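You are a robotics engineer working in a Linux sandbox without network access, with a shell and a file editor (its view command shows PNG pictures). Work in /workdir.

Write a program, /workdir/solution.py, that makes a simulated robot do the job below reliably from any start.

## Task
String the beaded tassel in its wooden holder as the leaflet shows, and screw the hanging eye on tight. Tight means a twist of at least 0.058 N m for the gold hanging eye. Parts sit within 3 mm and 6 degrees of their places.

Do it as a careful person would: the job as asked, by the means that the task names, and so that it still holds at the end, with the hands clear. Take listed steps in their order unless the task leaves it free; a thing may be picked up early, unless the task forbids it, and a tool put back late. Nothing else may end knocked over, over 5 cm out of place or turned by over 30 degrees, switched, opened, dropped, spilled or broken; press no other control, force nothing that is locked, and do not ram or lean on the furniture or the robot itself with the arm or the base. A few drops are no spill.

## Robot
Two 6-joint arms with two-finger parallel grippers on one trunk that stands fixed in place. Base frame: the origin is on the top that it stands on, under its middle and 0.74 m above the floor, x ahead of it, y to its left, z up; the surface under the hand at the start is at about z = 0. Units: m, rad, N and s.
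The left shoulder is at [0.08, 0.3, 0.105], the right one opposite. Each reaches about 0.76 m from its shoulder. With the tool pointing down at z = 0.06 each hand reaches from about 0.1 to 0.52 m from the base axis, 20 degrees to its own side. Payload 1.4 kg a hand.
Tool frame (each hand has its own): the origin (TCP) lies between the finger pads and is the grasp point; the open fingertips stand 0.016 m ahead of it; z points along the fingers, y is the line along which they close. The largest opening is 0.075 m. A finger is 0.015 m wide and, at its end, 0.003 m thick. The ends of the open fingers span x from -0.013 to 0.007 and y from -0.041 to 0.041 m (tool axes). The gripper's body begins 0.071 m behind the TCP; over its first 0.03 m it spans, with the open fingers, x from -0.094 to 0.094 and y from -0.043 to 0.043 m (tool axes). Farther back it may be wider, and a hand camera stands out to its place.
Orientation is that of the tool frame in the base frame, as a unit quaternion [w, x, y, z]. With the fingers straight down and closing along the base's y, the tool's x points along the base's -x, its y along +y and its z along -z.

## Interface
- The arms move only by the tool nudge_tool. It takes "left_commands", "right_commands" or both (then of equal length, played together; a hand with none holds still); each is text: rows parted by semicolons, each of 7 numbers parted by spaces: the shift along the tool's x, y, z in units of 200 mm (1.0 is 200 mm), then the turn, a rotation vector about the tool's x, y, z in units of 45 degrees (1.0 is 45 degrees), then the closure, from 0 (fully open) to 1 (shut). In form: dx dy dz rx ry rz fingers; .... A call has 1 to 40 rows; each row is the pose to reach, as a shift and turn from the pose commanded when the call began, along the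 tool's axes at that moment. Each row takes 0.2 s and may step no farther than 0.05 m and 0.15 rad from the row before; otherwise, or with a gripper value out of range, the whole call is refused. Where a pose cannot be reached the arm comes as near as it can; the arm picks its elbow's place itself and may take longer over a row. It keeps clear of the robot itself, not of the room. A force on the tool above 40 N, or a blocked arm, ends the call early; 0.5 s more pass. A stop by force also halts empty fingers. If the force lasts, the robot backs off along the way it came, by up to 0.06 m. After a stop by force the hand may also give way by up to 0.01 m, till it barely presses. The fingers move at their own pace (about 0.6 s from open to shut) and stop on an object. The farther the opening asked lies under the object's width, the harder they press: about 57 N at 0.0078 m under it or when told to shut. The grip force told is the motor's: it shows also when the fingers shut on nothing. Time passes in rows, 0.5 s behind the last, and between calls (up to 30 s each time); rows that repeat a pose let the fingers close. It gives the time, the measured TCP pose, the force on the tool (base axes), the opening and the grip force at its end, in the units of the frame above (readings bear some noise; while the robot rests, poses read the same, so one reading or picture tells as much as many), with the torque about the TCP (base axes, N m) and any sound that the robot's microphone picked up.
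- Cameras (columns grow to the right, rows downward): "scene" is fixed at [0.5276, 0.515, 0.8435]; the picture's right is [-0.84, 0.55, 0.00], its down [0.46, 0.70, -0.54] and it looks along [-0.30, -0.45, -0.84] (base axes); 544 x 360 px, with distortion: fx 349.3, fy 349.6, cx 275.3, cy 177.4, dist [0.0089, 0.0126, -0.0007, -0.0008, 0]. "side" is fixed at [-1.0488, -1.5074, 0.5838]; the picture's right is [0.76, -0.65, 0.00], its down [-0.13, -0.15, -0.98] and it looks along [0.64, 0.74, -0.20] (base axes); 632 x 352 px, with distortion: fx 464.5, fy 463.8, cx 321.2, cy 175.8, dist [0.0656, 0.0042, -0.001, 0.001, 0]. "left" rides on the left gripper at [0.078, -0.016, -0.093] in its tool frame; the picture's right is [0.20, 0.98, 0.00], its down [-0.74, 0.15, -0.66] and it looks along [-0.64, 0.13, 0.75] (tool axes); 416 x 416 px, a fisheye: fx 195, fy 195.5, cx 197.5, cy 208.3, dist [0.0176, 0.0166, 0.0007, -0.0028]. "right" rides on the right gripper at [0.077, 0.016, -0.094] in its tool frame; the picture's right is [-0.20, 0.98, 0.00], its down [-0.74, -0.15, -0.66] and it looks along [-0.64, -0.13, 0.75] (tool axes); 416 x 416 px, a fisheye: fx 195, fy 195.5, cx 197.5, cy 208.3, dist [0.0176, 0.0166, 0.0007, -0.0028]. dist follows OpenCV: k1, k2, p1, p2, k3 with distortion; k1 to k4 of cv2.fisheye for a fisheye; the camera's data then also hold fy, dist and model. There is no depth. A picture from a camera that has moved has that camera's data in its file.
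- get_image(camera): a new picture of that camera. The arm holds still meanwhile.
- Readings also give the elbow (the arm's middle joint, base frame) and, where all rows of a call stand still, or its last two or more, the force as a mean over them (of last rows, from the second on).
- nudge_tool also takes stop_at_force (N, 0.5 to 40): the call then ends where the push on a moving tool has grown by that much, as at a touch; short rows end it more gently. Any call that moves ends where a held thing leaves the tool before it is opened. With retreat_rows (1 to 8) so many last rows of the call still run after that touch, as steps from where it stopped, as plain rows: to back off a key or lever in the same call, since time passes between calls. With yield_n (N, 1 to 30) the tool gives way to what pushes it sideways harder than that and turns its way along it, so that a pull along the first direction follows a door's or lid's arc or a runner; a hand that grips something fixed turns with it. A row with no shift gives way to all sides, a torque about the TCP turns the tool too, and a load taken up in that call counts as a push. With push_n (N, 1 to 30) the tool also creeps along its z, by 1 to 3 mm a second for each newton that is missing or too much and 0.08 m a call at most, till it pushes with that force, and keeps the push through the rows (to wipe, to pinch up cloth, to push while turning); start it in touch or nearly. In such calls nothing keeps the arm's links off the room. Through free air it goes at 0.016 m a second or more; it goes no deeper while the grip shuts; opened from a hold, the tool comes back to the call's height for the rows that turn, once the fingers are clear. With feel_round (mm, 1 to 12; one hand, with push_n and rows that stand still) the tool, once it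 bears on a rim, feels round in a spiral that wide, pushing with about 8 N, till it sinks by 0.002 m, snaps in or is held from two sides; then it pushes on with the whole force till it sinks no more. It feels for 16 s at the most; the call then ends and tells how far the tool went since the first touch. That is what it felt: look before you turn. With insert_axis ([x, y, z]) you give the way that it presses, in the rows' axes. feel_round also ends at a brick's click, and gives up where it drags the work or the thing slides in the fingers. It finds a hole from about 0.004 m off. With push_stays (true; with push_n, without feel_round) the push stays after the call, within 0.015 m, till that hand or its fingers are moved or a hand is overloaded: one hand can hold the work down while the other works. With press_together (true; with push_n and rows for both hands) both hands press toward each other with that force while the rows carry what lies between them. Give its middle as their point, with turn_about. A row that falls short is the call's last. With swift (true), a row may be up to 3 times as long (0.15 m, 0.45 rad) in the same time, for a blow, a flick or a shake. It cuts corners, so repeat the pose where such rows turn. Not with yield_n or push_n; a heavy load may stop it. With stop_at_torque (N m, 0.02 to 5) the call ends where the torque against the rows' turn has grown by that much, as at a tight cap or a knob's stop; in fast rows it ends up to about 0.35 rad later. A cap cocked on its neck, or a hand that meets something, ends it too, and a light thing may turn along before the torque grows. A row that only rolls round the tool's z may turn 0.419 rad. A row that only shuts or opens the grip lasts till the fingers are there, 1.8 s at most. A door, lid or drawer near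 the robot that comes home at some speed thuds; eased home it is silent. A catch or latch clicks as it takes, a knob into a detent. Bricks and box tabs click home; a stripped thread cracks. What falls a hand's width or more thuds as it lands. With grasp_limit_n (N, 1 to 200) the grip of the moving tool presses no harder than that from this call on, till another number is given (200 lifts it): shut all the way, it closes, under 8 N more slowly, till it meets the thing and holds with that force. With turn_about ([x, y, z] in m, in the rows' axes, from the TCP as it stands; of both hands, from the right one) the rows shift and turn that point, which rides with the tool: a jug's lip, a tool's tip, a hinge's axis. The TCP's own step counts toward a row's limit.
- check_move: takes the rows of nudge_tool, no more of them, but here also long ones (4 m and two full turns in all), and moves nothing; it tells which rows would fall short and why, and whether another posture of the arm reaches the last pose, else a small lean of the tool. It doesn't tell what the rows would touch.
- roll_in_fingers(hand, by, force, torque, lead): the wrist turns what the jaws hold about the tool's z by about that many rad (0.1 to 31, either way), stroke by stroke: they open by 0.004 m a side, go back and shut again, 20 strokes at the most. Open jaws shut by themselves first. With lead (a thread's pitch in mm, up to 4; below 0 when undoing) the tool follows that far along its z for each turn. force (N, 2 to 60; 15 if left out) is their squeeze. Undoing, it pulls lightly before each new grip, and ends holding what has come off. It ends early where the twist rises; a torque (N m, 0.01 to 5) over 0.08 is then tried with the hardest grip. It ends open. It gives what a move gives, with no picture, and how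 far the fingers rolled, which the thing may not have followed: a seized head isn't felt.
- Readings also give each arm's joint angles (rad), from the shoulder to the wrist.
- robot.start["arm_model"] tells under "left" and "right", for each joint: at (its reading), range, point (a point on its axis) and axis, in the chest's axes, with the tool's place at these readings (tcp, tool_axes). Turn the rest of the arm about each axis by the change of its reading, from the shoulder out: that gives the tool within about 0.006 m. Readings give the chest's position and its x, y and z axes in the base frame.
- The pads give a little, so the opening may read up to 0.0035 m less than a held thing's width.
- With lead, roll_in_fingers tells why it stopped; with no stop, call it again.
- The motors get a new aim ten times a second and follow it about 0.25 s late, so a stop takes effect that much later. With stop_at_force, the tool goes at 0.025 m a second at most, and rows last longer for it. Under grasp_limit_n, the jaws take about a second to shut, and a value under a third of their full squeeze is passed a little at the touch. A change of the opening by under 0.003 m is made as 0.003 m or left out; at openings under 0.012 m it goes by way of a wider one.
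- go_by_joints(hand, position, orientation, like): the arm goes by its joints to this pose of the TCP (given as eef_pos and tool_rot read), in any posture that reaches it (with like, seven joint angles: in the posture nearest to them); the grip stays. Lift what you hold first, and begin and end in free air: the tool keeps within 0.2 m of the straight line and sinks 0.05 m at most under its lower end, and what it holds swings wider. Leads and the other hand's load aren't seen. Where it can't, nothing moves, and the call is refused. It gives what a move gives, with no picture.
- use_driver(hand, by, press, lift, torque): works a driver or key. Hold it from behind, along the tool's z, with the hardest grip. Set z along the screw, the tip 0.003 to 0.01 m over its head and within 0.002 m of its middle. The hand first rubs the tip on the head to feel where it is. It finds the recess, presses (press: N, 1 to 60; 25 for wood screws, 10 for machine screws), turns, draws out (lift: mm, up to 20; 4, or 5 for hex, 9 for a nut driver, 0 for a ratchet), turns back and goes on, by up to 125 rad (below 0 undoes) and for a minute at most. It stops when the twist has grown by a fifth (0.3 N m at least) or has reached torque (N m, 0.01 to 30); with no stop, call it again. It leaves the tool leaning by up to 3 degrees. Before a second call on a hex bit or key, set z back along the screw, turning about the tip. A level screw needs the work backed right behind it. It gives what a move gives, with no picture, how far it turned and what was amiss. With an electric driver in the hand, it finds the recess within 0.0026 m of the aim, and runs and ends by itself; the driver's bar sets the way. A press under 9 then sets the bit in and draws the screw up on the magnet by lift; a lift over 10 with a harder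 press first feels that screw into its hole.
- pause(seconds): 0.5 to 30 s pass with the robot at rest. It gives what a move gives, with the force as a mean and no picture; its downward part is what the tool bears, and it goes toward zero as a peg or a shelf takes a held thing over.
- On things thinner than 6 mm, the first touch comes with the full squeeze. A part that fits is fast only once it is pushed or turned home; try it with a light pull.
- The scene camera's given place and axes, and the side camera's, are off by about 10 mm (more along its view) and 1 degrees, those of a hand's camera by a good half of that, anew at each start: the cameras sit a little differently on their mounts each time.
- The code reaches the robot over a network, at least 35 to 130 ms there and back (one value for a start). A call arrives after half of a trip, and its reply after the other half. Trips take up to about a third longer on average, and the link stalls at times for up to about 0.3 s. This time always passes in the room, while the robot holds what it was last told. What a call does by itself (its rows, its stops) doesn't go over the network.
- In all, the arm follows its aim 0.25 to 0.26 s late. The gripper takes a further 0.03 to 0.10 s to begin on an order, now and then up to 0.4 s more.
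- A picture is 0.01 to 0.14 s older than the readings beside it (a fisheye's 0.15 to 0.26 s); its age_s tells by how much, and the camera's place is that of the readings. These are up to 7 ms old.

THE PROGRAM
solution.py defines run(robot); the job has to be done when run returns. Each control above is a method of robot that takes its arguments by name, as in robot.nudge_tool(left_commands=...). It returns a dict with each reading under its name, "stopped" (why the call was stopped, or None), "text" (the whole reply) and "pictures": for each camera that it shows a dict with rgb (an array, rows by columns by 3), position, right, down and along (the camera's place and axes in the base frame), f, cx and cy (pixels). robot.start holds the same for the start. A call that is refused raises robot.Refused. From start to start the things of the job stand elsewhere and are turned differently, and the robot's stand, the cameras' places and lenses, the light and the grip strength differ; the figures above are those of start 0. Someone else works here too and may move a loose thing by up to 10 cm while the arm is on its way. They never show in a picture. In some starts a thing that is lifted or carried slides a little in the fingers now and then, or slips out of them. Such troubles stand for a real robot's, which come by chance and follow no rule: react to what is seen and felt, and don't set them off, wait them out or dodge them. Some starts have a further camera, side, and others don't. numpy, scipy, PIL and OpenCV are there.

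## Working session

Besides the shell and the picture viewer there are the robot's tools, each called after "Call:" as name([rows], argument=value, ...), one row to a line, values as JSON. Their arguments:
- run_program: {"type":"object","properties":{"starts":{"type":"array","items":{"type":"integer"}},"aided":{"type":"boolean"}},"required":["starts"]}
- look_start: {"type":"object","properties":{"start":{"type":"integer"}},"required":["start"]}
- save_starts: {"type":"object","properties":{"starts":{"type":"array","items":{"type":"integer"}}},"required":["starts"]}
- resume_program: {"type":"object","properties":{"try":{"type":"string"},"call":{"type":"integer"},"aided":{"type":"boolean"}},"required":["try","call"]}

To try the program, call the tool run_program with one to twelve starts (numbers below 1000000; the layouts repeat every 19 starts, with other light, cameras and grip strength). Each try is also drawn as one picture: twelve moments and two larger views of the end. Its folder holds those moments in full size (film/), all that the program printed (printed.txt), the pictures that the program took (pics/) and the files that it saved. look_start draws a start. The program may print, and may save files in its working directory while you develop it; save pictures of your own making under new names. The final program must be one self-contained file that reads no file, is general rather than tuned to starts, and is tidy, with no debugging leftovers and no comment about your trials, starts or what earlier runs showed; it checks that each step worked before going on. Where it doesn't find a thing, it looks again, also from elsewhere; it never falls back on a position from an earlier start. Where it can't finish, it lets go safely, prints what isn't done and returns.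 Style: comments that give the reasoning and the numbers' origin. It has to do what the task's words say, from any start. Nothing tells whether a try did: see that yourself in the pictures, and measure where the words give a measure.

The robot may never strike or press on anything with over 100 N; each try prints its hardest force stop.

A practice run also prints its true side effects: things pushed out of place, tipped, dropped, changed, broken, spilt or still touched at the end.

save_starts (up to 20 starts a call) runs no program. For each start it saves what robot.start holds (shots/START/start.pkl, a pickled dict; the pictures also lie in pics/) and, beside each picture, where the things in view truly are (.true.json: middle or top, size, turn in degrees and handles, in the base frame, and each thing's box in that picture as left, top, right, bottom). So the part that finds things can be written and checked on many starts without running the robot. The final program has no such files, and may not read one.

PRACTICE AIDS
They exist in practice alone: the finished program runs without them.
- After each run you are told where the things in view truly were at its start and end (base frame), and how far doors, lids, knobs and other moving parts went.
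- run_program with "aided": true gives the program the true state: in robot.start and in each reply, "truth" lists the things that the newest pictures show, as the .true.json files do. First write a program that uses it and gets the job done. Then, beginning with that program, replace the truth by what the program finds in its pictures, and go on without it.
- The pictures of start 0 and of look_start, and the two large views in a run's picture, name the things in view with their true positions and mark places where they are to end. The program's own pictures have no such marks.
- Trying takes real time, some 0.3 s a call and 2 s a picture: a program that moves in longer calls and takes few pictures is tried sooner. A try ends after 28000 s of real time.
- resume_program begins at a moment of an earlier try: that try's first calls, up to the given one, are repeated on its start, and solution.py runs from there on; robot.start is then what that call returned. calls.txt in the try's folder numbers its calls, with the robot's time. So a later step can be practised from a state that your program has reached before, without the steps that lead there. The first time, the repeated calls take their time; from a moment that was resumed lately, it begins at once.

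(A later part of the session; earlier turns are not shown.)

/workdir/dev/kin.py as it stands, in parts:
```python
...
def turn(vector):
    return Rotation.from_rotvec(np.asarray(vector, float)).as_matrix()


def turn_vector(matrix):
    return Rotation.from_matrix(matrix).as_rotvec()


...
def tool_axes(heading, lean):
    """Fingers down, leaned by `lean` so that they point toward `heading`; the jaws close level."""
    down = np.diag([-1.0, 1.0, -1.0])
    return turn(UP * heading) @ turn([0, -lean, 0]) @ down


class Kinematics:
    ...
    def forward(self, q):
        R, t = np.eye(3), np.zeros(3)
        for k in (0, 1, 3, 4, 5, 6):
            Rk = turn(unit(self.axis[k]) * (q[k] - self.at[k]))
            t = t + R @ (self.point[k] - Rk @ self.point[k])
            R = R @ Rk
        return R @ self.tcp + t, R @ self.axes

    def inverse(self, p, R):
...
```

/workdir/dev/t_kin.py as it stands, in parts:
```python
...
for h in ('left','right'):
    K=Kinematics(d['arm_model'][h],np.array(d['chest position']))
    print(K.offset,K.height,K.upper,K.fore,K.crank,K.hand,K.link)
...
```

```bash
cd /workdir/dev; cat > cam.py <<'EOF'
from kin import *
import json, pickle, glob
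from PIL import Image

class Cam:
    def __init__(s, d, rgb=None):
        s.rgb = d.get('rgb') if rgb is None else rgb
        s.p = np.array(d['position'], float)
        R = np.array([d['right'], d['down'], d['along']], float).T
        u, _, v = np.linalg.svd(R); s.R = u @ v
        s.K = np.array([[d['f'], 0, d['cx']], [0, d.get('fy', d['f']), d['cy']], [0, 0, 1.]])
        s.dist = np.array(d['dist'], float); s.fish = d['model'] == 'fisheye'
    def project(s, P):
        X = (np.asarray(P, float) - s.p) @ s.R
        if s.fish:
            r = np.hypot(X[..., 0], X[..., 1]); t = np.arctan2(r, X[..., 2]); k = s.dist
            td = t * (1 + k[0] * t**2 + k[1] * t**4 + k[2] * t**6 + k[3] * t**8)
            xy = X[..., :2] * (td / np.maximum(r, 1e-12))[..., None]
        else:
            xy = X[..., :2] / X[..., 2:]; r2 = (xy**2).sum(-1, keepdims=True); k = s.dist
            xy = xy * (1 + k[0] * r2 + k[1] * r2**2)
        return xy * [s.K[0, 0], s.K[1, 1]] + s.K[:2, 2]
    def ray(s, uv):
        xy = (np.asarray(uv, float) - s.K[:2, 2]) / [s.K[0, 0], s.K[1, 1]]
        r = np.maximum(np.hypot(xy[..., 0], xy[..., 1]), 1e-12); k = s.dist; t = r.copy()
        for _ in range(8):
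            t = r / ((1 + k[0] * t**2 + k[1] * t**4 + k[2] * t**6 + k[3] * t**8) if s.fish else (1 + k[0] * t**2 + k[1] * t**4))
        if not s.fish: t = np.arctan(t)
        X = np.concatenate([xy * (np.sin(t) / r)[..., None], np.cos(t)[..., None]], -1)
        return X @ s.R.T
    def on_plane(s, uv, z):
        d = s.ray(uv); return s.p + d * ((z - s.p[2]) / d[..., 2])[..., None]

def load(path):
    path = path[:-4] if path.endswith('.png') else path
    return Cam(json.load(open(path + '.json')), np.array(Image.open(path + '.png').convert('RGB')))

def sheet(ims, out, cols=4, scale=1.0, labels=None):
    ims = [np.array(Image.open(i).convert('RGB')) if isinstance(i, str) else i for i in ims]
    ims = [cv2.resize(np.ascontiguousarray(i), None, fx=scale, fy=scale, interpolation=cv2.INTER_CUBIC if scale > 1 else cv2.INTER_AREA) for i in ims]
    h = max(i.shape[0] for i in ims); w = max(i.shape[1] for i in ims); cols=min(cols,len(ims))
    W = np.zeros((h * ((len(ims) + cols - 1) // cols), w * cols, 3), np.uint8)
    for k, i in enumerate(ims):
        if i.ndim==2: i=np.repeat(i[...,None],3,2)
        y, x = h * (k // cols), w * (k % cols); W[y:y + i.shape[0], x:x + i.shape[1]] = i
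        if labels: cv2.putText(W, str(labels[k]), (x + 2, y + 12), 0, 0.42, (255, 255, 0), 1, cv2.LINE_AA)
    Image.fromarray(W).save(out)
EOF
cat > t_holder.py <<'EOF'
from cam import *
np.set_printoptions(precision=3,suppress=True,linewidth=150)
ims=[]
for s in range(19):
    c=load(f'../shots/{s}/pics/000_scene.png')
    xs=np.arange(0.7,-0.05,-0.0025); ys=np.arange(0.55,-0.45,-0.0025)
    X,Y=np.meshgrid(xs,ys,indexing='ij')
    uv=c.project(np.stack([X,Y,0*X+0.005],-1)).astype(np.float32)
    im=cv2.remap(c.rgb,uv[...,0],uv[...,1],cv2.INTER_LINEAR)
    hsv=cv2.cvtColor(im,cv2.COLOR_RGB2HSV)
    m=(hsv[...,0]>5)&(hsv[...,0]<17)&(hsv[...,1]>90)&(X<0.42)&(X>0.15)&(abs(Y)<0.35)
    n,lab,st,ce=cv2.connectedComponentsWithStats(m.astype(np.uint8))
    k=1+st[1:,4].argmax(); print(s,st[k,4],np.array([X[lab==k].mean(),Y[lab==k].mean()]))
    ims.append(im)
sheet(ims,'../v/a.png',5,0.8,list(range(19)))
EOF
python3 t_holder.py
```

```text
0 464 [0.306 0.027]
1 437 [0.331 0.101]
2 1053 [0.272 0.017]
3 1140 [ 0.307 -0.04 ]
4 1178 [ 0.331 -0.002]
5 1368 [0.343 0.078]
6 1316 [0.307 0.15 ]
7 1142 [ 0.285 -0.011]
8 1152 [0.317 0.154]
9 273 [ 0.275 -0.032]
10 1132 [ 0.328 -0.013]
11 1156 [ 0.311 -0.055]
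12 1249 [0.329 0.033]
13 1175 [0.32  0.063]
14 1301 [0.316 0.013]
15 1212 [0.26  0.058]
16 1116 [ 0.267 -0.025]
17 1170 [ 0.319 -0.053]
18 1056 [0.336 0.04 ]
```

View /workdir/v/a.png

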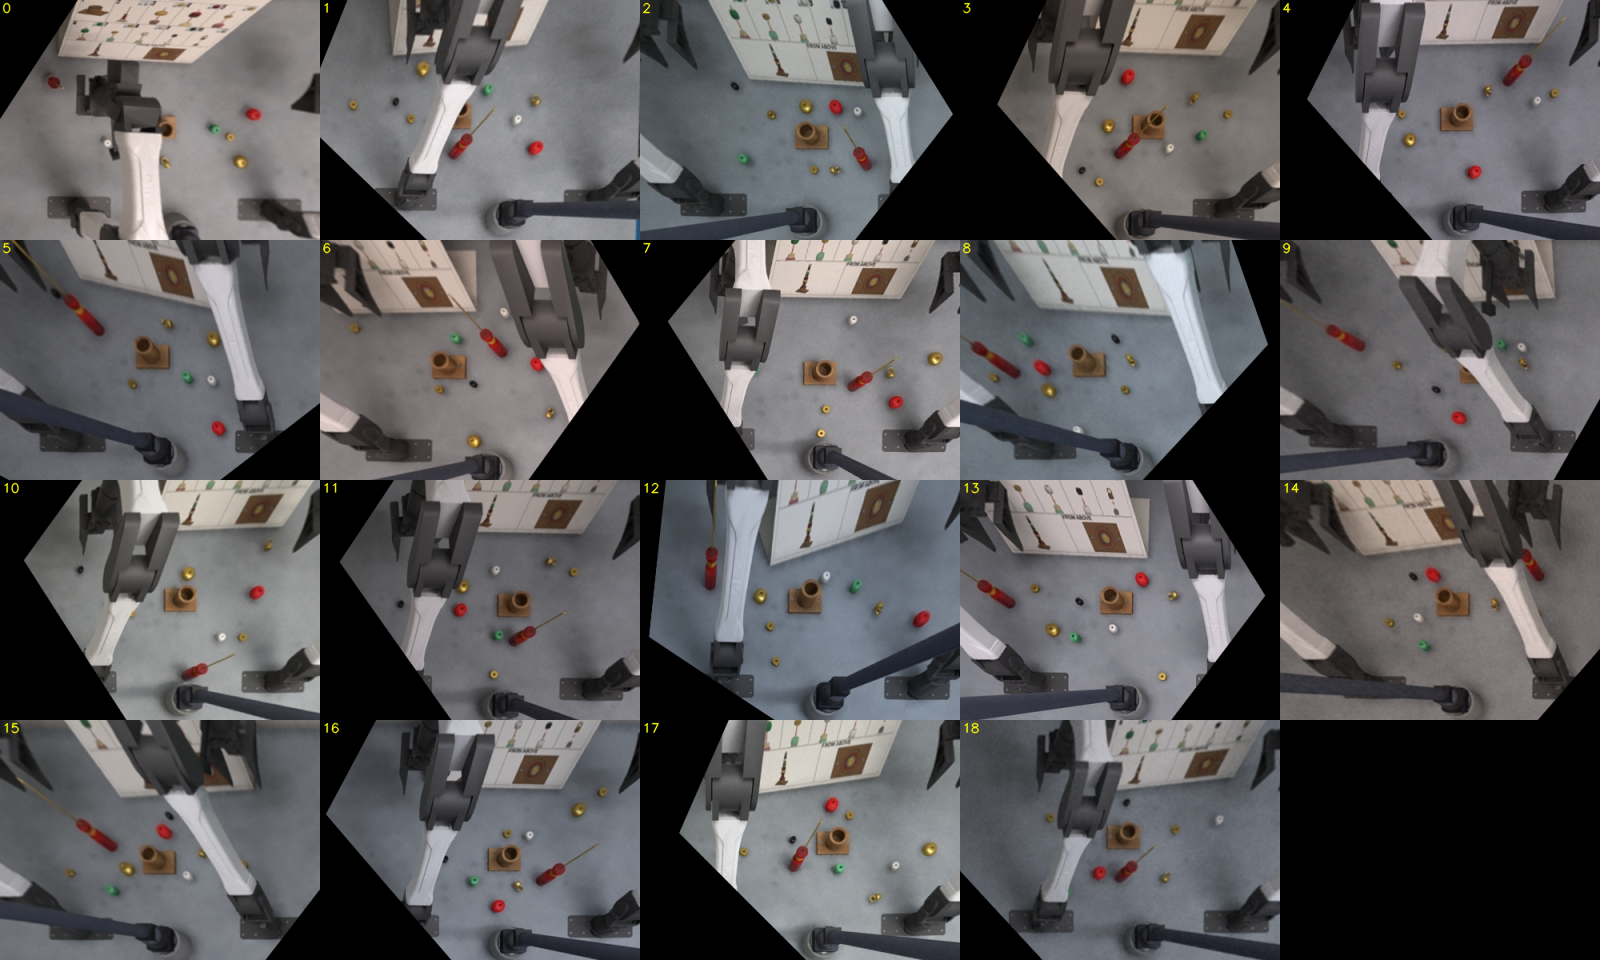

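```bash
cd /workdir/dev; cat > base0.py <<'EOF'
np.set_printoptions(precision=4,suppress=True,linewidth=170)
def quat(q):
    return Rotation.from_quat([q[1], q[2], q[3], q[0]]).as_matrix()
class Arm:
    def __init__(s, robot, hand):
        s.robot, s.hand = robot, hand
        s.K = Kinematics(robot.start['arm_model'][hand], np.array(robot.start['chest position']))
        s.read(robot.start); s.cp, s.cR = s.p.copy(), s.R.copy(); s.grip = 1-s.gap/0.075 if s.gap<0.074 else 0.0
    def read(s, r):
        s.r = r; h = s.hand
        s.p = np.array(r[h+'_eef_pos']); s.R = quat(r[h+'_tool_rot']); s.F = np.array(r[h+'_force']); s.T=np.array(r[h+'_torque'])
        s.gap = r[h+'_finger_gap']; s.q = np.array(r[h+'_joint angles'])
    def rows(s, poses):
        out = []
        for p, R, g in poses:
            out.append(' '.join('%.5f' % v for v in [*((p-s.cp) @ s.cR / 0.2), *(turn_vector(s.cR.T @ R) / (math.pi/4)), g]))
        return '; '.join(out)
    def play(s, poses, **kw):
        r = s.robot.nudge_tool(**{s.hand+'_commands': s.rows(poses)}, **kw)
        s.cp, s.cR, s.grip = poses[-1]; s.read(r)
        if r['stopped']: print('STOP', r['stopped']); s.cp, s.cR = s.p.copy(), s.R.copy()
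        return r
    def go(s, p, R=None, grip=None, step=0.03, hold=0, **kw):
        p = np.array(p, float); R = s.cR if R is None else R; grip = s.grip if grip is None else grip
        w = turn_vector(R @ s.cR.T)
        n = max(1, math.ceil(max(np.linalg.norm(p-s.cp)/step, np.linalg.norm(w)/0.12)))
        return s.play([(s.cp+(p-s.cp)*k/n, turn(w*k/n) @ s.cR, grip) for k in range(1, n+1)]+[(p,R,grip)]*hold, **kw)
    def show(s, tag=''):
        print(tag, 't', s.r['time'], 'p', s.p, 'err mm', (s.p-s.cp)*1e3, 'deg', np.degrees(turn_vector(s.R @ s.cR.T)).round(2), 'F', s.F, 'T', s.T,'gap', s.gap,s.r[s.hand+'_finger_force'], 'q', s.q)
    def heading(s, p):
        d = np.array(p)[:2]-s.K.base[:2]; return math.atan2(d[1], d[0])
EOF
cat > e1.py <<'EOF'
def run(robot):
    print([m for m in dir(robot) if not m.startswith('_')])
    L = Arm(robot, 'left')
    r = L.go(L.cp+[-0.05,0,0.04]); print(r['text'], list(r), list(r['pictures']))
    L.show()
    P = np.array([0.32,0.02,0.23]); R = tool_axes(L.heading(P), np.radians(28))
    L.go(P, R); L.show('arrive')
    r = robot.pause(seconds=2); L.read(r); L.show('paused')
    for ax in range(3):
        d = np.eye(3)[ax]*0.001
        for sgn in [1]*6+[-1]*8+[1]*2:
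            L.go(L.cp+sgn*d); L.show('ax%d %+d'%(ax,sgn))
    r = robot.get_image(camera='left'); print(r['text'], list(r))
    print(robot.check_move(left_commands='0 0 0.1 0 0 0 0; 0 0 3 0 0 0 0'))
    for g in (0.25,0.5,0.75,1.0,0.0):
        L.go(L.cp, grip=g); L.show('grip %g'%g); robot.get_image(camera='left')
EOF
cat > mk.sh <<'EOF'
#!/bin/bash
cd /workdir/dev; cat "$@" > ../solution.py; python3 -m py_compile ../solution.py
EOF
chmod +x mk.sh; ./mk.sh kin.py base0.py e1.py
```

```text
(no output)
```

Call:
run_program(starts=[4], aided=true)

```text
start 4: the program ran to its end; ended at 51 s after 63 calls; force stops 0; side effects: none; picture: runs/003_start4/film.png
truly, at the start (base frame, m): red tassel skirt middle [0.437, -0.162, 0.099], turned 138.0 degrees; gold bell cap middle [0.254, 0.146, 0.008], turned 66.0 degrees; red cord mould middle [0.15, -0.049, 0.012], turned 171.0 degrees; gold spacer ring middle [0.393, -0.301, 0.005], turned -31.0 degrees; green bead middle [0.313, 0.254, 0.011], turned 133.0 degrees; gold spacer ring middle [0.333, 0.17, 0.005], turned 31.0 degrees; white bead middle [0.366, -0.24, 0.009], turned -1.0 degrees; black bead middle [0.178, 0.258, 0.008], turned -153.0 degrees; gold hanging eye middle [0.398, -0.094, 0.009], turned -76.0 degrees; beaded tassel leaflet middle [0.646, -0.051, 0.133], turned -90.0 degrees
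truly, at the end (base frame, m): red tassel skirt middle [0.437, -0.162, 0.099], turned 138.0 degrees; gold bell cap middle [0.254, 0.146, 0.008], turned 66.0 degrees; red cord mould middle [0.15, -0.049, 0.012], turned 171.0 degrees; gold spacer ring middle [0.393, -0.301, 0.005], turned -31.0 degrees; green bead middle [0.313, 0.254, 0.011], turned 133.0 degrees; gold spacer ring middle [0.333, 0.17, 0.005], turned 31.0 degrees; white bead middle [0.366, -0.24, 0.009], turned -1.0 degrees; black bead middle [0.178, 0.258, 0.008], turned -153.0 degrees; gold hanging eye middle [0.398, -0.094, 0.009], turned -76.0 degrees; beaded tassel leaflet middle [0.646, -0.051, 0.133], turned -90.0 degrees
m is stretched; short by 0.12 m and 0.0 rad; no clear posture reaches the last pose from here)', 'truth': [{'name': 'red tassel skirt', 'centre': [0.437, -0.162, 0.099], 'size': [0.036, 0.036, 0.198], 'yaw': 138.0, 'tilt': 0, 'foot_top_z': [0.0, 0.198]}, {'name': 'gold bell cap', 'centre': [0.254, 0.146, 0.008], 'size': [0.04, 0.04, 0.016], 'yaw': 66.0, 'tilt': 0, 'foot_top_z': [0.0, 0.016]}, {'name': 'red cord mould', 'centre': [0.15, -0.049, 0.012], 'size': [0.036, 0.036, 0.024], 'yaw': 171.0, 'tilt': 0, 'foot_top_z': [0.0, 0.024]}, {'name': 'gold spacer ring', 'centre': [0.393, -0.301, 0.005], 'size': [0.024, 0.024, 0.009], 'yaw': -31.0, 'tilt': 0, 'foot_top_z': [0.0, 0.009]}, {'name': 'green bead', 'centre': [0.313, 0.254, 0.011], 'size': [0.029, 0.029, 0.021], 'yaw': 133.0, 'tilt': 0, 'foot_top_z': [0.0, 0.021]}, {'name': 'gold spacer ring', 'centre': [0.333, 0.17, 0.005], 'size': [0.024, 0.024, 0.009], 'yaw': 31.0, 'tilt': 0, 'foot_top_z': [0.0, 0.009]}, {'name': 'white bead', 'centre': [0.366, -0.24, 0.009], 'size': [0.024, 0.024, 0.018], 'yaw': -1.0, 'tilt': 0, 'foot_top_z':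 [0.0, 0.018]}, {'name': 'black bead', 'centre': [0.178, 0.258, 0.008], 'size': [0.02, 0.02, 0.015], 'yaw': -153.0, 'tilt': 0, 'foot_top_z': [0.0, 0.015]}, {'name': 'gold hanging eye', 'centre': [0.398, -0.094, 0.009], 'size': [0.021, 0.019, 0.032], 'yaw': -76.0, 'tilt': 90, 'foot_top_z': [-0.002, 0.021]}, {'name': 'beaded tassel leaflet', 'centre': [0.646, -0.051, 0.133], 'size': [0.42, 0.193, 0.265], 'yaw': -90.0, 'tilt': 0, 'foot_top_z': [0.0, 0.265]}], 'pictures': {}}
grip 0.25 t 46.1 p [0.3178 0.0205 0.2311] err mm [-2.2  0.5  1.1] deg [0.02 0.47 0.03] F [0.2 0.4 0.8] T [ 0.03  0.02 -0.01] gap 0.0562 0.1 q [0.824 0.215 0.    1.183 1.26  1.567 0.005]
grip 0.5 t 47.3 p [0.3178 0.0206 0.231 ] err mm [-2.2  0.6  1. ] deg [0.02 0.47 0.03] F [ 0.7 -0.7  1.1] T [0.   0.02 0.03] gap 0.0382 0.1 q [0.824 0.215 0.    1.183 1.26  1.567 0.005]
grip 0.75 t 48.4 p [0.3177 0.0206 0.2309] err mm [-2.3  0.6  0.9] deg [0.02 0.47 0.03] F [ 0.2 -0.5  1.5] T [0.01 0.01 0.03] gap 0.0191 0.0 q [0.824 0.215 0.    1.183 1.26  1.567 0.005]
grip 1 t 49.5 p [0.3177 0.0206 0.2308] err mm [-2.3  0.6  0.8] deg [0.02 0.47 0.03] F [ 1.1 -0.7  1.1] T [-0.01  0.01 -0.02] gap 0.0 40.7 q [0.824 0.215 0.    1.185 1.26  1.567 0.005]
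grip 0 t 50.8 p [0.3177 0.0205 0.2308] err mm [-2.3  0.5  0.8] deg [0.02 0.47 0.03] F [1.  0.4 1.9] T [-0.01  0.08 -0.04] gap 0.0749 0.0 q [0.824 0.215 0.    1.183 1.26  1.567 0.005]
```

```bash
cd /workdir/runs/003_start4; ls . pics film | head -60; grep -v "^{'stopped'" printed.txt | cut -c1-260 | head -120; grep -o "'text': '[^']*'" printed.txt; head -5 calls.txt | cut -c1-300
```

```text
.:
calls.txt
film
film.png
pics
printed.txt
solution.py

film:
00_0s.png
01_6s.png
02_12s.png
03_18s.png
04_23s.png
05_29s.png
06_29s.png
07_35s.png
08_40s.png
09_45s.png
10_51s.png
11_51s.png

pics:
000_left.json
000_left.png
000_right.json
000_right.png
000_scene.json
000_scene.png
000_side.json
000_side.png
059_left.json
059_left.png
063_left.json
063_left.png
065_left.json
065_left.png
067_left.json
067_left.png
069_left.json
069_left.png
072_left.json
072_left.png
['Refused', 'start']
time: 1.2
left_eef_pos: [0.3511, 0.2925, 0.1563]
left_tool_rot: [0.001, -0.003, 1.0, -0.008]
left_force: [2.1, -1.2, 1.1]
left_torque: [0.0, -0.06, -0.01]
left_finger_gap: 0.0749
left_finger_force: 0.0
left_joint angles: [0.014, 0.25, 0.0, 1.419, 1.471, 1.555, 0.019]
left_elbow: [0.1451, 0.2989, 0.361]
right_eef_pos: [0.3984, -0.2931, 0.1218]
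right_tool_rot: [-0.008, 0.002, 1.0, 0.007]
right_force: [-0.6, -0.5, -0.4]
right_torque: [-0.02, 0.02, -0.02]
right_finger_gap: 0.0749
right_finger_force: 0.1
right_joint angles: [0.01, 0.449, 0.0, 1.288, 1.419, 1.557, 0.014]
right_elbow: [0.1951, -0.299, 0.3429]
left joints allow a turn about the tool's z of: [2.094, -2.094]
chest position: [-0.0, -0.0001, 0.105]
chest axes: [[1.0, 0.0, 0.0], [0.0, 1.0, 0.0], [0.0, 0.0, 1.0]] ['stopped', 'text', 'time', 'left_eef_pos', 'left_tool_rot', 'left_force', 'left_torque', 'left_finger_gap', 'left_finger_force', 'left_joint angles', 'left_elbow', 'right_eef_pos', 'right_tool_ro
 t 1.2 p [0.3511 0.2925 0.1563] err mm [ 5.6 -0.2  0.2] deg [ 0.   -1.15  0.01] F [ 2.1 -1.2  1.1] T [ 0.   -0.06 -0.01] gap 0.0749 0.0 q [0.014 0.25  0.    1.419 1.471 1.555 0.019]
arrive t 3.8 p [0.3132 0.0275 0.2296] err mm [-6.8  7.5 -0.4] deg [-0.11  1.91  1.  ] F [-2.1  2.  -1.5] T [0.03 0.04 0.01] gap 0.0749 0.0 q [0.812 0.197 0.    1.206 1.272 1.552 0.017]
paused t 6.4 p [0.315  0.0274 0.2303] err mm [-5.   7.4  0.3] deg [0.23 1.37 0.78] F [-2.1  2.4 -1.7] T [-0.01  0.06  0.02] gap 0.0749 0.0 q [0.813 0.201 0.    1.199 1.272 1.56  0.01 ]
ax0 +1 t 7.2 p [0.3151 0.0273 0.23  ] err mm [-5.9  7.3  0. ] deg [0.23 1.37 0.78] F [-1.2  2.5 -2.1] T [ 0.01  0.06 -0.03] gap 0.0749 0.0 q [0.813 0.201 0.    1.199 1.272 1.56  0.01 ]
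ax0 +1 t 8.0 p [0.3155 0.0268 0.2293] err mm [-6.5  6.8 -0.7] deg [0.45 1.52 0.68] F [-2.2  2.3 -2. ] T [0.02 0.06 0.02] gap 0.0749 0.2 q [0.813 0.206 0.    1.197 1.272 1.56  0.009]
ax0 +1 t 8.8 p [0.3158 0.0267 0.229 ] err mm [-7.2  6.7 -1. ] deg [0.51 1.37 0.72] F [-1.4  2.3 -1.4] T [0.   0.04 0.01] gap 0.0749 0.1 q [0.813 0.206 0.    1.197 1.272 1.56  0.009]
ax0 +1 t 9.6 p [0.3172 0.0255 0.2305] err mm [-6.8  5.5  0.5] deg [0.2  1.23 0.65] F [-1.8  1.3 -2.6] T [-0.04  0.05  0.03] gap 0.0749 0.0 q [0.813 0.211 0.    1.187 1.272 1.56  0.009]
ax0 +1 t 10.4 p [0.318  0.0246 0.2306] err mm [-7.   4.6  0.6] deg [0.16 1.13 0.66] F [-1.5  1.5 -1.2] T [0.01 0.04 0.03] gap 0.0749 0.1 q [0.813 0.215 0.    1.182 1.272 1.56  0.009]
ax0 +1 t 11.2 p [0.3184 0.0249 0.2306] err mm [-7.6  4.9  0.6] deg [0.18 1.12 0.56] F [-1.5  1.6 -1.4] T [0.   0.04 0.  ] gap 0.0749 0.1 q [0.812 0.215 0.    1.182 1.272 1.56  0.005]
ax0 -1 t 12.1 p [0.3184 0.0247 0.2305] err mm [-6.6  4.7  0.5] deg [0.29 1.08 0.58] F [-2.2  1.5 -0.5] T [0.01 0.07 0.02] gap 0.0749 0.0 q [0.813 0.216 0.    1.18  1.272 1.56  0.005]
ax0 -1 t 12.8 p [0.3182 0.0244 0.2305] err mm [-5.8  4.4  0.5] deg [0.2  1.08 0.41] F [-1.7  1.9 -1.8] T [-0.04  0.05  0.  ] gap 0.0749 0.1 q [0.813 0.216 0.    1.18  1.272 1.56  0.005]
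ax0 -1 t 13.7 p [0.3182 0.0244 0.2305] err mm [-4.8  4.4  0.5] deg [0.2  1.08 0.41] F [-0.6  1.4 -1.4] T [0.   0.03 0.01] gap 0.0749 0.0 q [0.813 0.216 0.    1.18  1.272 1.56  0.005]
ax0 -1 t 14.4 p [0.3183 0.0244 0.2306] err mm [-3.7  4.4  0.6] deg [0.2  1.08 0.41] F [-0.8  2.2 -1.8] T [-0.01  0.02 -0.07] gap 0.0749 0.2 q [0.813 0.216 0.    1.18  1.272 1.562 0.005]
ax0 -1 t 15.2 p [0.3181 0.0242 0.2305] err mm [-2.9  4.2  0.5] deg [0.26 0.94 0.45] F [-0.2  1.3 -0.2] T [-0.01  0.02  0.  ] gap 0.0749 0.1 q [0.815 0.215 0.    1.182 1.271 1.562 0.005]
ax0 -1 t 16.1 p [0.3176 0.0236 0.2307] err mm [-2.4  3.6  0.7] deg [0.18 0.97 0.32] F [-0.6  2.3 -0.7] T [0.01 0.08 0.03] gap 0.0749 0.0 q [0.817 0.215 0.    1.18  1.271 1.564 0.005]
ax0 -1 t 16.9 p [0.3172 0.0233 0.2307] err mm [-1.8  3.3  0.7] deg [0.27 0.9  0.3 ] F [-1.1  1.1 -0.2] T [ 0.01  0.03 -0.01] gap 0.0749 0.1 q [0.819 0.215 0.    1.182 1.271 1.564 0.005]
ax0 -1 t 17.7 p [0.3162 0.0221 0.2308] err mm [-1.8  2.1  0.8] deg [0.38 0.73 0.13] F [ 0.7 -0.3  0.2] T [ 0.03  0.04 -0.02] gap 0.0749 0.0 q [0.822 0.215 0.    1.183 1.269 1.566 0.005]
ax0 +1 t 18.5 p [0.3163 0.022  0.2308] err mm [-2.7  2.   0.8] deg [0.38 0.73 0.13] F [ 0.1  1.  -0.1] T [ 0.03  0.03 -0.02] gap 0.0749 0.1 q [0.824 0.215 0.    1.182 1.269 1.566 0.005]
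ax0 +1 t 19.3 p [0.3164 0.022  0.2308] err mm [-3.6  2.   0.8] deg [0.38 0.73 0.13] F [-0.1  0.2 -0.4] T [0.01 0.06 0.01] gap 0.0749 0.1 q [0.822 0.215 0.    1.182 1.269 1.566 0.005]
ax1 +1 t 20.1 p [0.3166 0.0222 0.2307] err mm [-3.4  1.2  0.7] deg [0.38 0.73 0.13] F [0.9 0.1 0.7] T [ 0.    0.08 -0.04] gap 0.0749 0.0 q [0.822 0.215 0.    1.182 1.269 1.566 0.005]
ax1 +1 t 20.9 p [0.3172 0.0229 0.2307] err mm [-2.8  0.9  0.7] deg [0.25 0.79 0.21] F [ 0.4 -0.6  1. ] T [-0.03  0.05 -0.03] gap 0.0749 0.1 q [0.82  0.215 0.    1.183 1.269 1.566 0.005]
ax1 +1 t 21.7 p [0.3171 0.0228 0.2307] err mm [-2.9 -0.2  0.7] deg [0.25 0.79 0.21] F [ 0.  -0.2  1.8] T [ 0.03  0.01 -0.01] gap 0.0749 0.0 q [0.82  0.215 0.    1.183 1.269 1.566 0.005]
ax1 +1 t 22.5 p [0.3176 0.0231 0.2306] err mm [-2.4 -0.9  0.6] deg [0.33 0.75 0.34] F [ 1.2 -1.2  2.1] T [0.02 0.09 0.  ] gap 0.0749 0.1 q [0.819 0.215 0.    1.183 1.267 1.566 0.003]
ax1 +1 t 23.3 p [0.3179 0.0235 0.2295] err mm [-2.1 -1.5 -0.5] deg [0.37 0.86 0.33] F [ 1.8 -0.8  2.1] T [0.03 0.04 0.01] gap 0.0749 0.1 q [0.819 0.215 0.    1.189 1.265 1.566 0.003]
ax1 +1 t 24.1 p [0.3175 0.0238 0.228 ] err mm [-2.5 -2.2 -2. ] deg [0.53 0.94 0.39] F [ 0.5 -2.1  2.2] T [0.03 0.05 0.05] gap 0.0749 0.0 q [0.817 0.213 0.    1.194 1.264 1.566 0.003]
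ax1 -1 t 24.9 p [0.3176 0.0237 0.228 ] err mm [-2.4 -1.3 -2. ] deg [0.53 0.94 0.39] F [ 1.7 -0.4  1.4] T [0.02 0.05 0.02] gap 0.0749 0.0 q [0.817 0.213 0.    1.194 1.264 1.566 0.003]
ax1 -1 t 25.7 p [0.3176 0.0238 0.228 ] err mm [-2.4 -0.2 -2. ] deg [0.53 0.94 0.39] F [ 0.1 -0.4  2.4] T [0.02 0.04 0.03] gap 0.0749 0.0 q [0.817 0.213 0.    1.194 1.264 1.566 0.003]
ax1 -1 t 26.5 p [0.3173 0.0235 0.228 ] err mm [-2.7  0.5 -2. ] deg [0.53 0.94 0.39] F [ 0.6 -0.1  1.2] T [0.01 0.05 0.01] gap 0.0749 0.0 q [0.819 0.215 0.    1.194 1.264 1.566 0.003]
ax1 -1 t 27.3 p [0.3169 0.0229 0.228 ] err mm [-3.1  0.9 -2. ] deg [0.47 0.94 0.11] F [ 0.5 -1.   1.4] T [0.03 0.07 0.01] gap 0.0749 0.0 q [0.82  0.213 0.    1.194 1.264 1.566 0.003]
ax1 -1 t 28.1 p [0.3169 0.0229 0.228 ] err mm [-3.1  1.9 -2. ] deg [0.47 0.94 0.11] F [ 0.9 -0.8  0.8] T [0.01 0.01 0.04] gap 0.0749 0.0 q [0.82  0.213 0.    1.194 1.264 1.566 0.003]
ax1 -1 t 28.9 p [0.3164 0.0225 0.2281] err mm [-3.6  2.5 -1.9] deg [0.47 0.94 0.11] F [0.4 0.  0.1] T [ 0.01  0.   -0.01] gap 0.0749 0.0 q [0.822 0.215 0.    1.194 1.264 1.566 0.005]
ax1 -1 t 29.7 p [0.3164 0.0224 0.2281] err mm [-3.6  3.4 -1.9] deg [0.47 0.94 0.11] F [ 0.1  1.6 -0.9] T [ 0.02  0.02 -0.01] gap 0.0749 0.0 q [0.822 0.215 0.    1.192 1.264 1.566 0.005]
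ax1 -1 t 30.5 p [0.3162 0.0221 0.228 ] err mm [-3.8  4.1 -2. ] deg [0.47 0.94 0.11] F [-1.2  0.8 -0.8] T [-0.01  0.05 -0.04] gap 0.0749 0.1 q [0.824 0.215 0.    1.192 1.264 1.566 0.005]
ax1 +1 t 31.3 p [0.3162 0.0221 0.228 ] err mm [-3.8  3.1 -2. ] deg [0.47 0.94 0.11] F [ 0.4  0.8 -0.6] T [ 0.04  0.04 -0.03] gap 0.0749 0.1 q [0.824 0.215 0.    1.192 1.264 1.566 0.005]
ax1 +1 t 32.1 p [0.3163 0.0222 0.228 ] err mm [-3.7  2.2 -2. ] deg [0.47 0.94 0.11] F [-0.1  0.4  0.1] T [ 0.06  0.07 -0.03] gap 0.0749 0.1 q [0.822 0.215 0.    1.192 1.264 1.566 0.005]
ax2 +1 t 32.9 p [0.3167 0.0224 0.2281] err mm [-3.3  2.4 -2.9] deg [0.47 0.94 0.11] F [-0.8  1.2 -1.2] T [0.01 0.05 0.01] gap 0.0749 0.0 q [0.822 0.215 0.    1.19  1.264 1.566 0.005]
ax2 +1 t 33.7 p [0.3166 0.0221 0.2285] err mm [-3.4  2.1 -3.5] deg [0.42 0.83 0.12] F [-1.5  1.4 -2.1] T [-0.04 -0.01  0.03] gap 0.0749 0.1 q [0.822 0.215 0.    1.189 1.265 1.566 0.005]
ax2 +1 t 34.5 p [0.3173 0.0213 0.2305] err mm [-2.7  1.3 -2.5] deg [0.22 0.65 0.08] F [-1.2  1.3 -2.4] T [ 0.    0.04 -0.01] gap 0.0749 0.0 q [0.822 0.215 0.    1.183 1.265 1.566 0.005]
ax2 +1 t 35.3 p [0.3184 0.0211 0.233 ] err mm [-1.6  1.1 -1. ] deg [-0.19  0.34  0.17] F [-2.4  1.5 -2.1] T [-0.03  0.02  0.  ] gap 0.0749 0.0 q [0.82  0.216 0.    1.175 1.265 1.566 0.005]
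ax2 +1 t 36.1 p [0.3185 0.0211 0.2331] err mm [-1.5  1.1 -1.9] deg [-0.19  0.34  0.17] F [-1.6  1.7 -2.7] T [-0.02  0.   -0.01] gap 0.0749 0.1 q [0.82  0.216 0.    1.173 1.265 1.566 0.005]
ax2 +1 t 36.9 p [0.3183 0.0207 0.2334] err mm [-1.7  0.7 -2.6] deg [-0.2   0.32  0.13] F [-1.6  2.  -3.1] T [-0.03 -0.03  0.  ] gap 0.0749 0.1 q [0.822 0.216 0.    1.173 1.265 1.566 0.005]
ax2 -1 t 37.7 p [0.3187 0.0204 0.2349] err mm [-1.3  0.4 -0.1] deg [-0.39  0.16  0.12] F [-1.6  2.3 -2.5] T [-0.05  0.   -0.02] gap 0.0749 0.0 q [0.822 0.216 0.    1.168 1.265 1.566 0.005]
ax2 -1 t 38.5 p [0.3186 0.0203 0.2349] err mm [-1.4  0.3  0.9] deg [-0.39  0.16  0.12] F [-1.7  1.3 -2.3] T [-0.03 -0.01 -0.02] gap 0.0749 0.0 q [0.822 0.216 0.    1.168 1.265 1.566 0.005]
ax2 -1 t 39.3 p [0.3186 0.0202 0.2349] err mm [-1.4  0.2  1.9] deg [-0.39  0.16  0.12] F [-0.6  1.5 -1.5] T [-0.02 -0.01 -0.02] gap 0.0749 0.1 q [0.822 0.216 0.    1.168 1.265 1.566 0.005]
ax2 -1 t 40.1 p [0.3185 0.0202 0.2349] err mm [-1.5  0.2  2.9] deg [-0.39  0.16  0.12] F [-0.3  0.8  0.3] T [0.   0.02 0.01] gap 0.0749 0.1 q [0.822 0.216 0.    1.168 1.265 1.567 0.005]
ax2 -1 t 41.0 p [0.3185 0.0201 0.2348] err mm [-1.5  0.1  3.8] deg [-0.39  0.16  0.12] F [ 0.2 -0.2  0.8] T [-0.02  0.02  0.  ] gap 0.0749 0.0 q [0.822 0.216 0.    1.169 1.264 1.567 0.005]
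ax2 -1 t 41.8 p [0.3185 0.0202 0.2347] err mm [-1.5  0.2  4.7] deg [-0.39  0.16  0.12] F [ 0.2 -1.2  0.9] T [0.   0.05 0.  ] gap 0.0749 0.0 q [0.822 0.215 0.    1.169 1.264 1.567 0.005]
ax2 -1 t 42.6 p [0.3175 0.021  0.2312] err mm [-2.5  1.   2.2] deg [0.05 0.6  0.16] F [ 1.2 -0.4  2.3] T [ 0.04  0.02 -0.03] gap 0.0749 0.1 q [0.822 0.215 0.    1.182 1.264 1.567 0.005]
ax2 -1 t 43.4 p [0.3178 0.0205 0.2312] err mm [-2.2  0.5  3.2] deg [0.01 0.5  0.17] F [-0.3 -0.4  1.3] T [0.04 0.   0.01] gap 0.0749 0.2 q [0.824 0.215 0.    1.182 1.26  1.567 0.005]
ax2 +1 t 44.2 p [0.3178 0.0205 0.2311] err mm [-2.2  0.5  2.1] deg [0.02 0.47 0.03] F [ 0.5 -0.7  2.1] T [ 0.02  0.06 -0.04] gap 0.0749 0.0 q [0.824 0.215 0.    1.183 1.26  1.567 0.005]
ax2 +1 t 45.0 p [0.3178 0.0205 0.2311] err mm [-2.2  0.5  1.1] deg [0.02 0.47 0.03] F [0.2 0.3 0.4] T [ 0.03 -0.01  0.04] gap 0.0749 0.1 q [0.824 0.215 0.    1.182 1.26  1.567 0.005]
taken ['stopped', 'text', 'taken', 'truth', 'pictures']
grip 0.25 t 46.1 p [0.3178 0.0205 0.2311] err mm [-2.2  0.5  1.1] deg [0.02 0.47 0.03] F [0.2 0.4 0.8] T [ 0.03  0.02 -0.01] gap 0.0562 0.1 q [0.824 0.215 0.    1.183 1.26  1.567 0.005]
grip 0.5 t 47.3 p [0.3178 0.0206 0.231 ] err mm [-2.2  0.6  1. ] deg [0.02 0.47 0.03] F [ 0.7 -0.7  1.1] T [0.   0.02 0.03] gap 0.0382 0.1 q [0.824 0.215 0.    1.183 1.26  1.567 0.005]
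grip 0.75 t 48.4 p [0.3177 0.0206 0.2309] err mm [-2.3  0.6  0.9] deg [0.02 0.47 0.03] F [ 0.2 -0.5  1.5] T [0.01 0.01 0.03] gap 0.0191 0.0 q [0.824 0.215 0.    1.183 1.26  1.567 0.005]
grip 1 t 49.5 p [0.3177 0.0206 0.2308] err mm [-2.3  0.6  0.8] deg [0.02 0.47 0.03] F [ 1.1 -0.7  1.1] T [-0.01  0.01 -0.02] gap 0.0 40.7 q [0.824 0.215 0.    1.185 1.26  1.567 0.005]
grip 0 t 50.8 p [0.3177 0.0205 0.2308] err mm [-2.3  0.5  0.8] deg [0.02 0.47 0.03] F [1.  0.4 1.9] T [-0.01  0.08 -0.04] gap 0.0749 0.0 q [0.824 0.215 0.    1.183 1.26  1.567 0.005]
'text': 'left hand would fall short: row 2 (row 2: the arm is stretched; short by 0.12 m and 0.0 rad; no clear posture reaches the last pose from here)'
1 1.2 s nudge_tool
2 3.8 s nudge_tool
3 6.4 s pause
4 7.2 s nudge_tool
5 8.0 s nudge_tool
```

View /workdir/runs/003_start4/film.png

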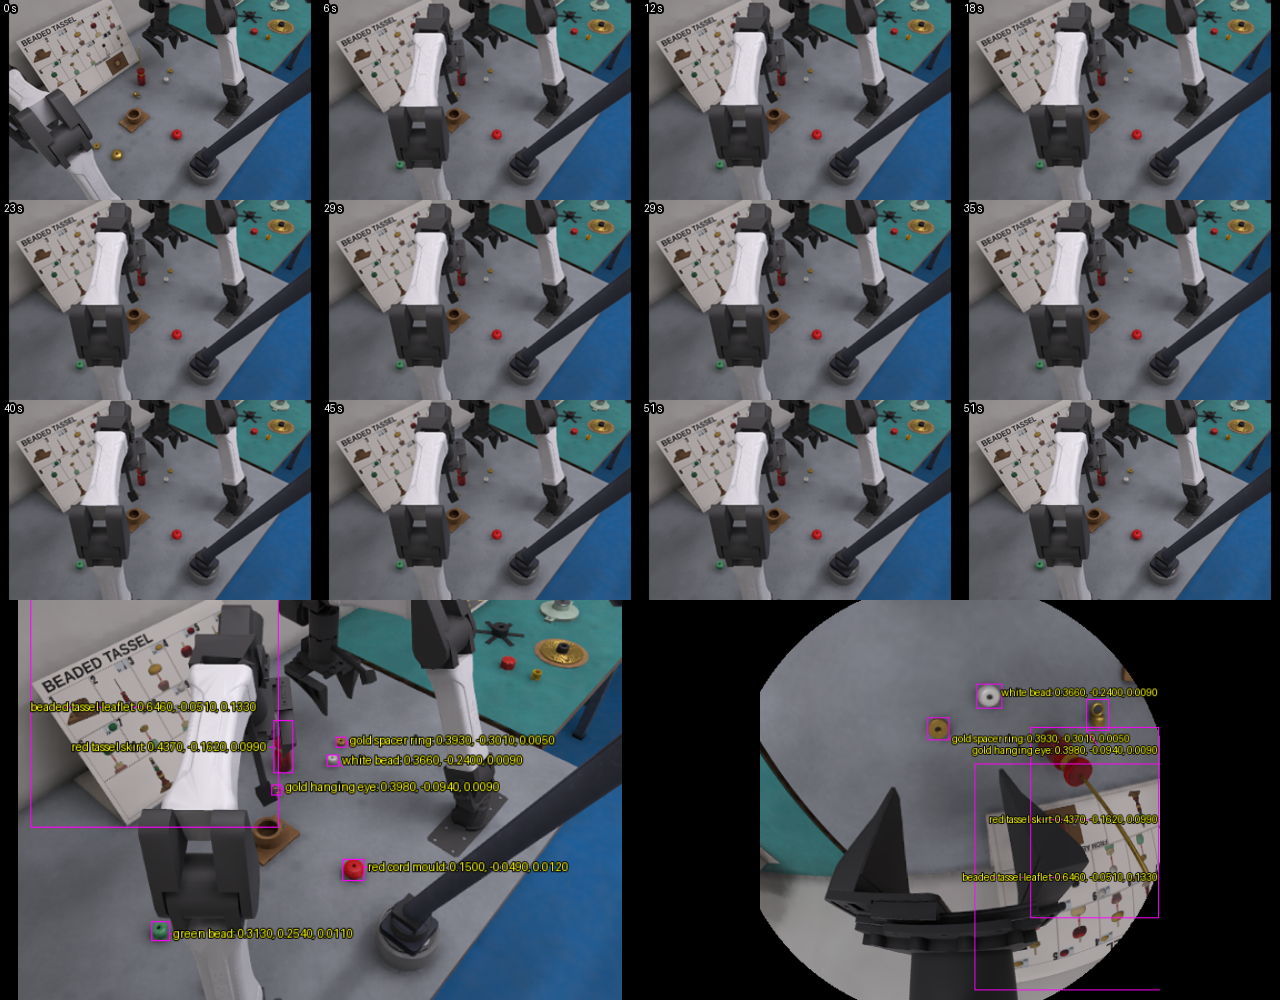

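```bash
cd /workdir/dev; cat > e2.py <<'EOF'
def dither(A, amp, n, decay_to=0.0, per=1):
    q0 = A.K.inverse(A.cp, A.cR); p0,R0=A.K.forward(q0); poses=[]
    cp,cR=A.cp.copy(),A.cR.copy()
    pat = np.array([1,1,0,-1,1,1,1.0])
    for k in range(n):
        a = amp*(1-(1-decay_to)*k/n)*(-1)**k
        p,R = A.K.forward(q0+a*pat); poses += [(cp+p-p0, R@R0.T@cR, A.grip)]*per
    A.play(poses+[(cp,cR,A.grip)])
def run(robot):
    L = Arm(robot, 'left'); Rr = Arm(robot,'right')
    L.go(L.cp+[-0.05,0,0.04])
    # close-ups
    def view(A,P,lean,dz,back=0.0,dh=0):
        P=np.array(P,float); h=A.heading(P)+dh; R=tool_axes(h,np.radians(lean))
        p=P+[back*math.cos(h),back*math.sin(h),dz]
        A.go([*A.cp[:2],max(A.cp[2],0.11)]); A.go([*p[:2],max(p[2],0.11)],R); A.go(p,R); dither(A,0.025,10); A.show('view'); robot.get_image(camera=A.hand)
    view(L,[0.313,0.254,0],0,0.05,0.06)
    view(L,[0.254,0.146,0],0,0.05,0.06)
    view(L,[0.254,0.146,0],25,0.05,0.0)
    view(L,[0.333,0.17,0],0,0.04,0.06)
    view(L,[0.325,0.0,0],10,0.085,0.06)
    view(L,[0.325,0.0,0],30,0.09,-0.03)
    L.go(L.cp+[0,0,0.06])
    P = np.array([0.30,0.06,0.23]); R = tool_axes(L.heading(P), np.radians(28))
    rng=np.random.default_rng(0)
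    for amp,n,d,per in [(0.025,10,0,1),(0.025,20,0,1),(0.02,20,0.3,1),(0.02,10,0.3,2),(0.035,12,0.2,1)]:
        for k in range(4):
            L.go(P+rng.normal(size=3)*0.01,R); dither(L,amp,n,d,per)
            print(amp,n,d,per,((L.p-L.cp)*1e3).round(1), np.degrees(turn_vector(L.R @ L.cR.T)).round(2))
    L.go([0.3,0.25,0.2],tool_axes(0,0.4))
    Rr.go([0.33,-0.295,0.13])
    Rr.go([0.30,-0.19,0.12],tool_axes(0.5,0.3))
    view(Rr,[0.39,-0.08,0],15,0.06,-0.02,0.2)
EOF
./mk.sh kin.py base0.py e2.py
```

```text
(no output)
```

Call:
run_program(starts=[4])

```text
start 4: the program ran to its end; ended at 151 s after 80 calls; force stops 0; side effects: none; picture: runs/004_start4/film.png
truly, at the start (base frame, m): red tassel skirt middle [0.437, -0.162, 0.099], turned 138.0 degrees; gold bell cap middle [0.254, 0.146, 0.008], turned 66.0 degrees; red cord mould middle [0.15, -0.049, 0.012], turned 171.0 degrees; gold spacer ring middle [0.393, -0.301, 0.005], turned -31.0 degrees; green bead middle [0.313, 0.254, 0.011], turned 133.0 degrees; gold spacer ring middle [0.333, 0.17, 0.005], turned 31.0 degrees; white bead middle [0.366, -0.24, 0.009], turned -1.0 degrees; black bead middle [0.178, 0.258, 0.008], turned -153.0 degrees; gold hanging eye middle [0.398, -0.094, 0.009], turned -76.0 degrees; beaded tassel leaflet middle [0.646, -0.051, 0.133], turned -90.0 degrees
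truly, at the end (base frame, m): red tassel skirt middle [0.437, -0.162, 0.099], turned 138.0 degrees; gold bell cap middle [0.228, 0.238, 0.008], turned 64.0 degrees; red cord mould middle [0.15, -0.049, 0.012], turned 171.0 degrees; gold spacer ring middle [0.393, -0.301, 0.005], turned -31.0 degrees; green bead middle [0.313, 0.254, 0.011], turned 133.0 degrees; gold spacer ring middle [0.333, 0.17, 0.005], turned 31.0 degrees; white bead middle [0.366, -0.24, 0.009], turned -1.0 degrees; black bead middle [0.178, 0.258, 0.008], turned -153.0 degrees; gold hanging eye middle [0.398, -0.094, 0.009], turned -76.0 degrees; beaded tassel leaflet middle [0.646, -0.051, 0.133], turned -90.0 degrees
view t 7.0 p [0.3699 0.242  0.053 ] err mm [-2.1363 -1.2895  3.    ] deg [-0.35 -0.08  0.41] F [-3.3  0.4  0.5] T [-0.02  0.05  0.  ] gap 0.0749 0.1 q [0.182 0.363 0.    1.682 1.094 1.566 0.009]
view t 13.7 p [0.3005 0.1074 0.0534] err mm [-0.5054 -1.3107  3.4   ] deg [-0.36  0.   -0.11] F [ 0.7 -0.3  0.4] T [0.01 0.01 0.05] gap 0.0749 0.0 q [0.672 0.333 0.    1.719 1.086 1.566 0.   ]
view t 20.1 p [0.2532 0.1455 0.0505] err mm [-0.8 -0.5  0.5] deg [ 0.21  0.33 -0.31] F [0.7 0.1 0.5] T [ 0.    0.03 -0.08] gap 0.0749 0.1 q [ 0.672 -0.284  0.     2.382  0.616  1.567 -0.003]
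view t 26.9 p [0.3876 0.1435 0.0434] err mm [ 0.4207 -0.7202  3.4   ] deg [ 0.01 -0.47  0.04] F [0.7 0.3 0.7] T [0.02 0.01 0.04] gap 0.0749 0.1 q [0.447 0.546 0.    1.449 1.14  1.574 0.003]
view t 34.0 p [ 0.3642 -0.0439  0.0871] err mm [-0.5295  1.0618  2.1   ] deg [-0.01  0.07  0.18] F [-2.   2.4 -1. ] T [-0.02  0.03  0.02] gap 0.0749 0.1 q [0.846 0.82  0.    0.806 1.342 1.571 0.002]
view t 40.1 p [0.3032 0.0222 0.0856] err mm [-1.9352 -0.2809 -4.4   ] deg [ 0.75  0.8  -0.28] F [ 1.  -0.7 -0.5] T [ 0.    0.02 -0.02] gap 0.0749 0.1 q [0.852 0.093 0.    1.92  0.625 1.569 0.   ]
0.025 10 0 1 [ 1.5 -2.4 -2.8] [ 0.23  0.19 -0.32]
0.025 10 0 1 [-1.5 -0.6 -2.3] [ 0.61  0.4  -0.5 ]
0.025 10 0 1 [-0.   0.6 -4. ] [1.1  0.7  0.63]
0.025 10 0 1 [ 0.9 -2.3 -6.4] [ 0.6   0.43 -0.36]
0.025 20 0 1 [-0.6  0.2 -1.8] [ 0.64  0.53 -0.37]
0.025 20 0 1 [ 1.1 -0.9 -1. ] [ 0.11 -0.33  0.34]
0.025 20 0 1 [ 3.  -2.4 -3.3] [ 0.3  -0.14  0.39]
0.025 20 0 1 [ 0.6 -0.3  0.6] [-0.06 -0.44 -0.19]
0.02 20 0.3 1 [-0.5 -0.5 -4.9] [0.98 0.69 0.08]
0.02 20 0.3 1 [ 1.3 -2.3 -5.1] [ 0.37  0.53 -0.31]
0.02 20 0.3 1 [ 0.1 -0.9 -3.3] [ 0.56  0.69 -0.3 ]
0.02 20 0.3 1 [ 0.5  0.1 -0.5] [ 0.01 -0.41  0.56]
0.02 10 0.3 2 [ 0.2  1.  -3.7] [0.64 0.45 0.02]
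0.02 10 0.3 2 [ 1.  -1.3 -2.6] [ 0.24 -0.14  0.12]
0.02 10 0.3 2 [ 0.   0.9 -3.7] [0.83 0.55 0.45]
0.02 10 0.3 2 [ 0.6 -0.7 -2.2] [ 0.42  0.14 -0.12]
0.035 12 0.2 1 [-0.4  1.6 -2.1] [0.63 0.36 0.4 ]
0.035 12 0.2 1 [ 1.3 -2.2 -1.8] [ 0.19  0.24 -0.07]
0.035 12 0.2 1 [ 0.6 -0.4 -2. ] [0.55 0.39 0.28]
0.035 12 0.2 1 [-1.8  3.3 -3.8] [0.85 0.66 0.54]
view t 151.2 p [ 0.3775 -0.0963  0.0644] err mm [ 1.6023 -2.1181  4.4   ] deg [-0.17 -0.49 -0.16] F [0.9 0.4 0.6] T [-0.02  0.04 -0.02] gap 0.0749 0.1 q [ 0.574  0.342  0.     1.651  0.887  1.525 -0.204]
```

```bash
cd /workdir/dev; python3 -c "
from cam import *
f=[x for x in sorted(glob.glob('../runs/004_start4/pics/*.png')) if '/000' not in x]
sheet(f,'../v/a.png',4,1.0,[x[-14:] for x in f])
"
```

```text
(no output)
```

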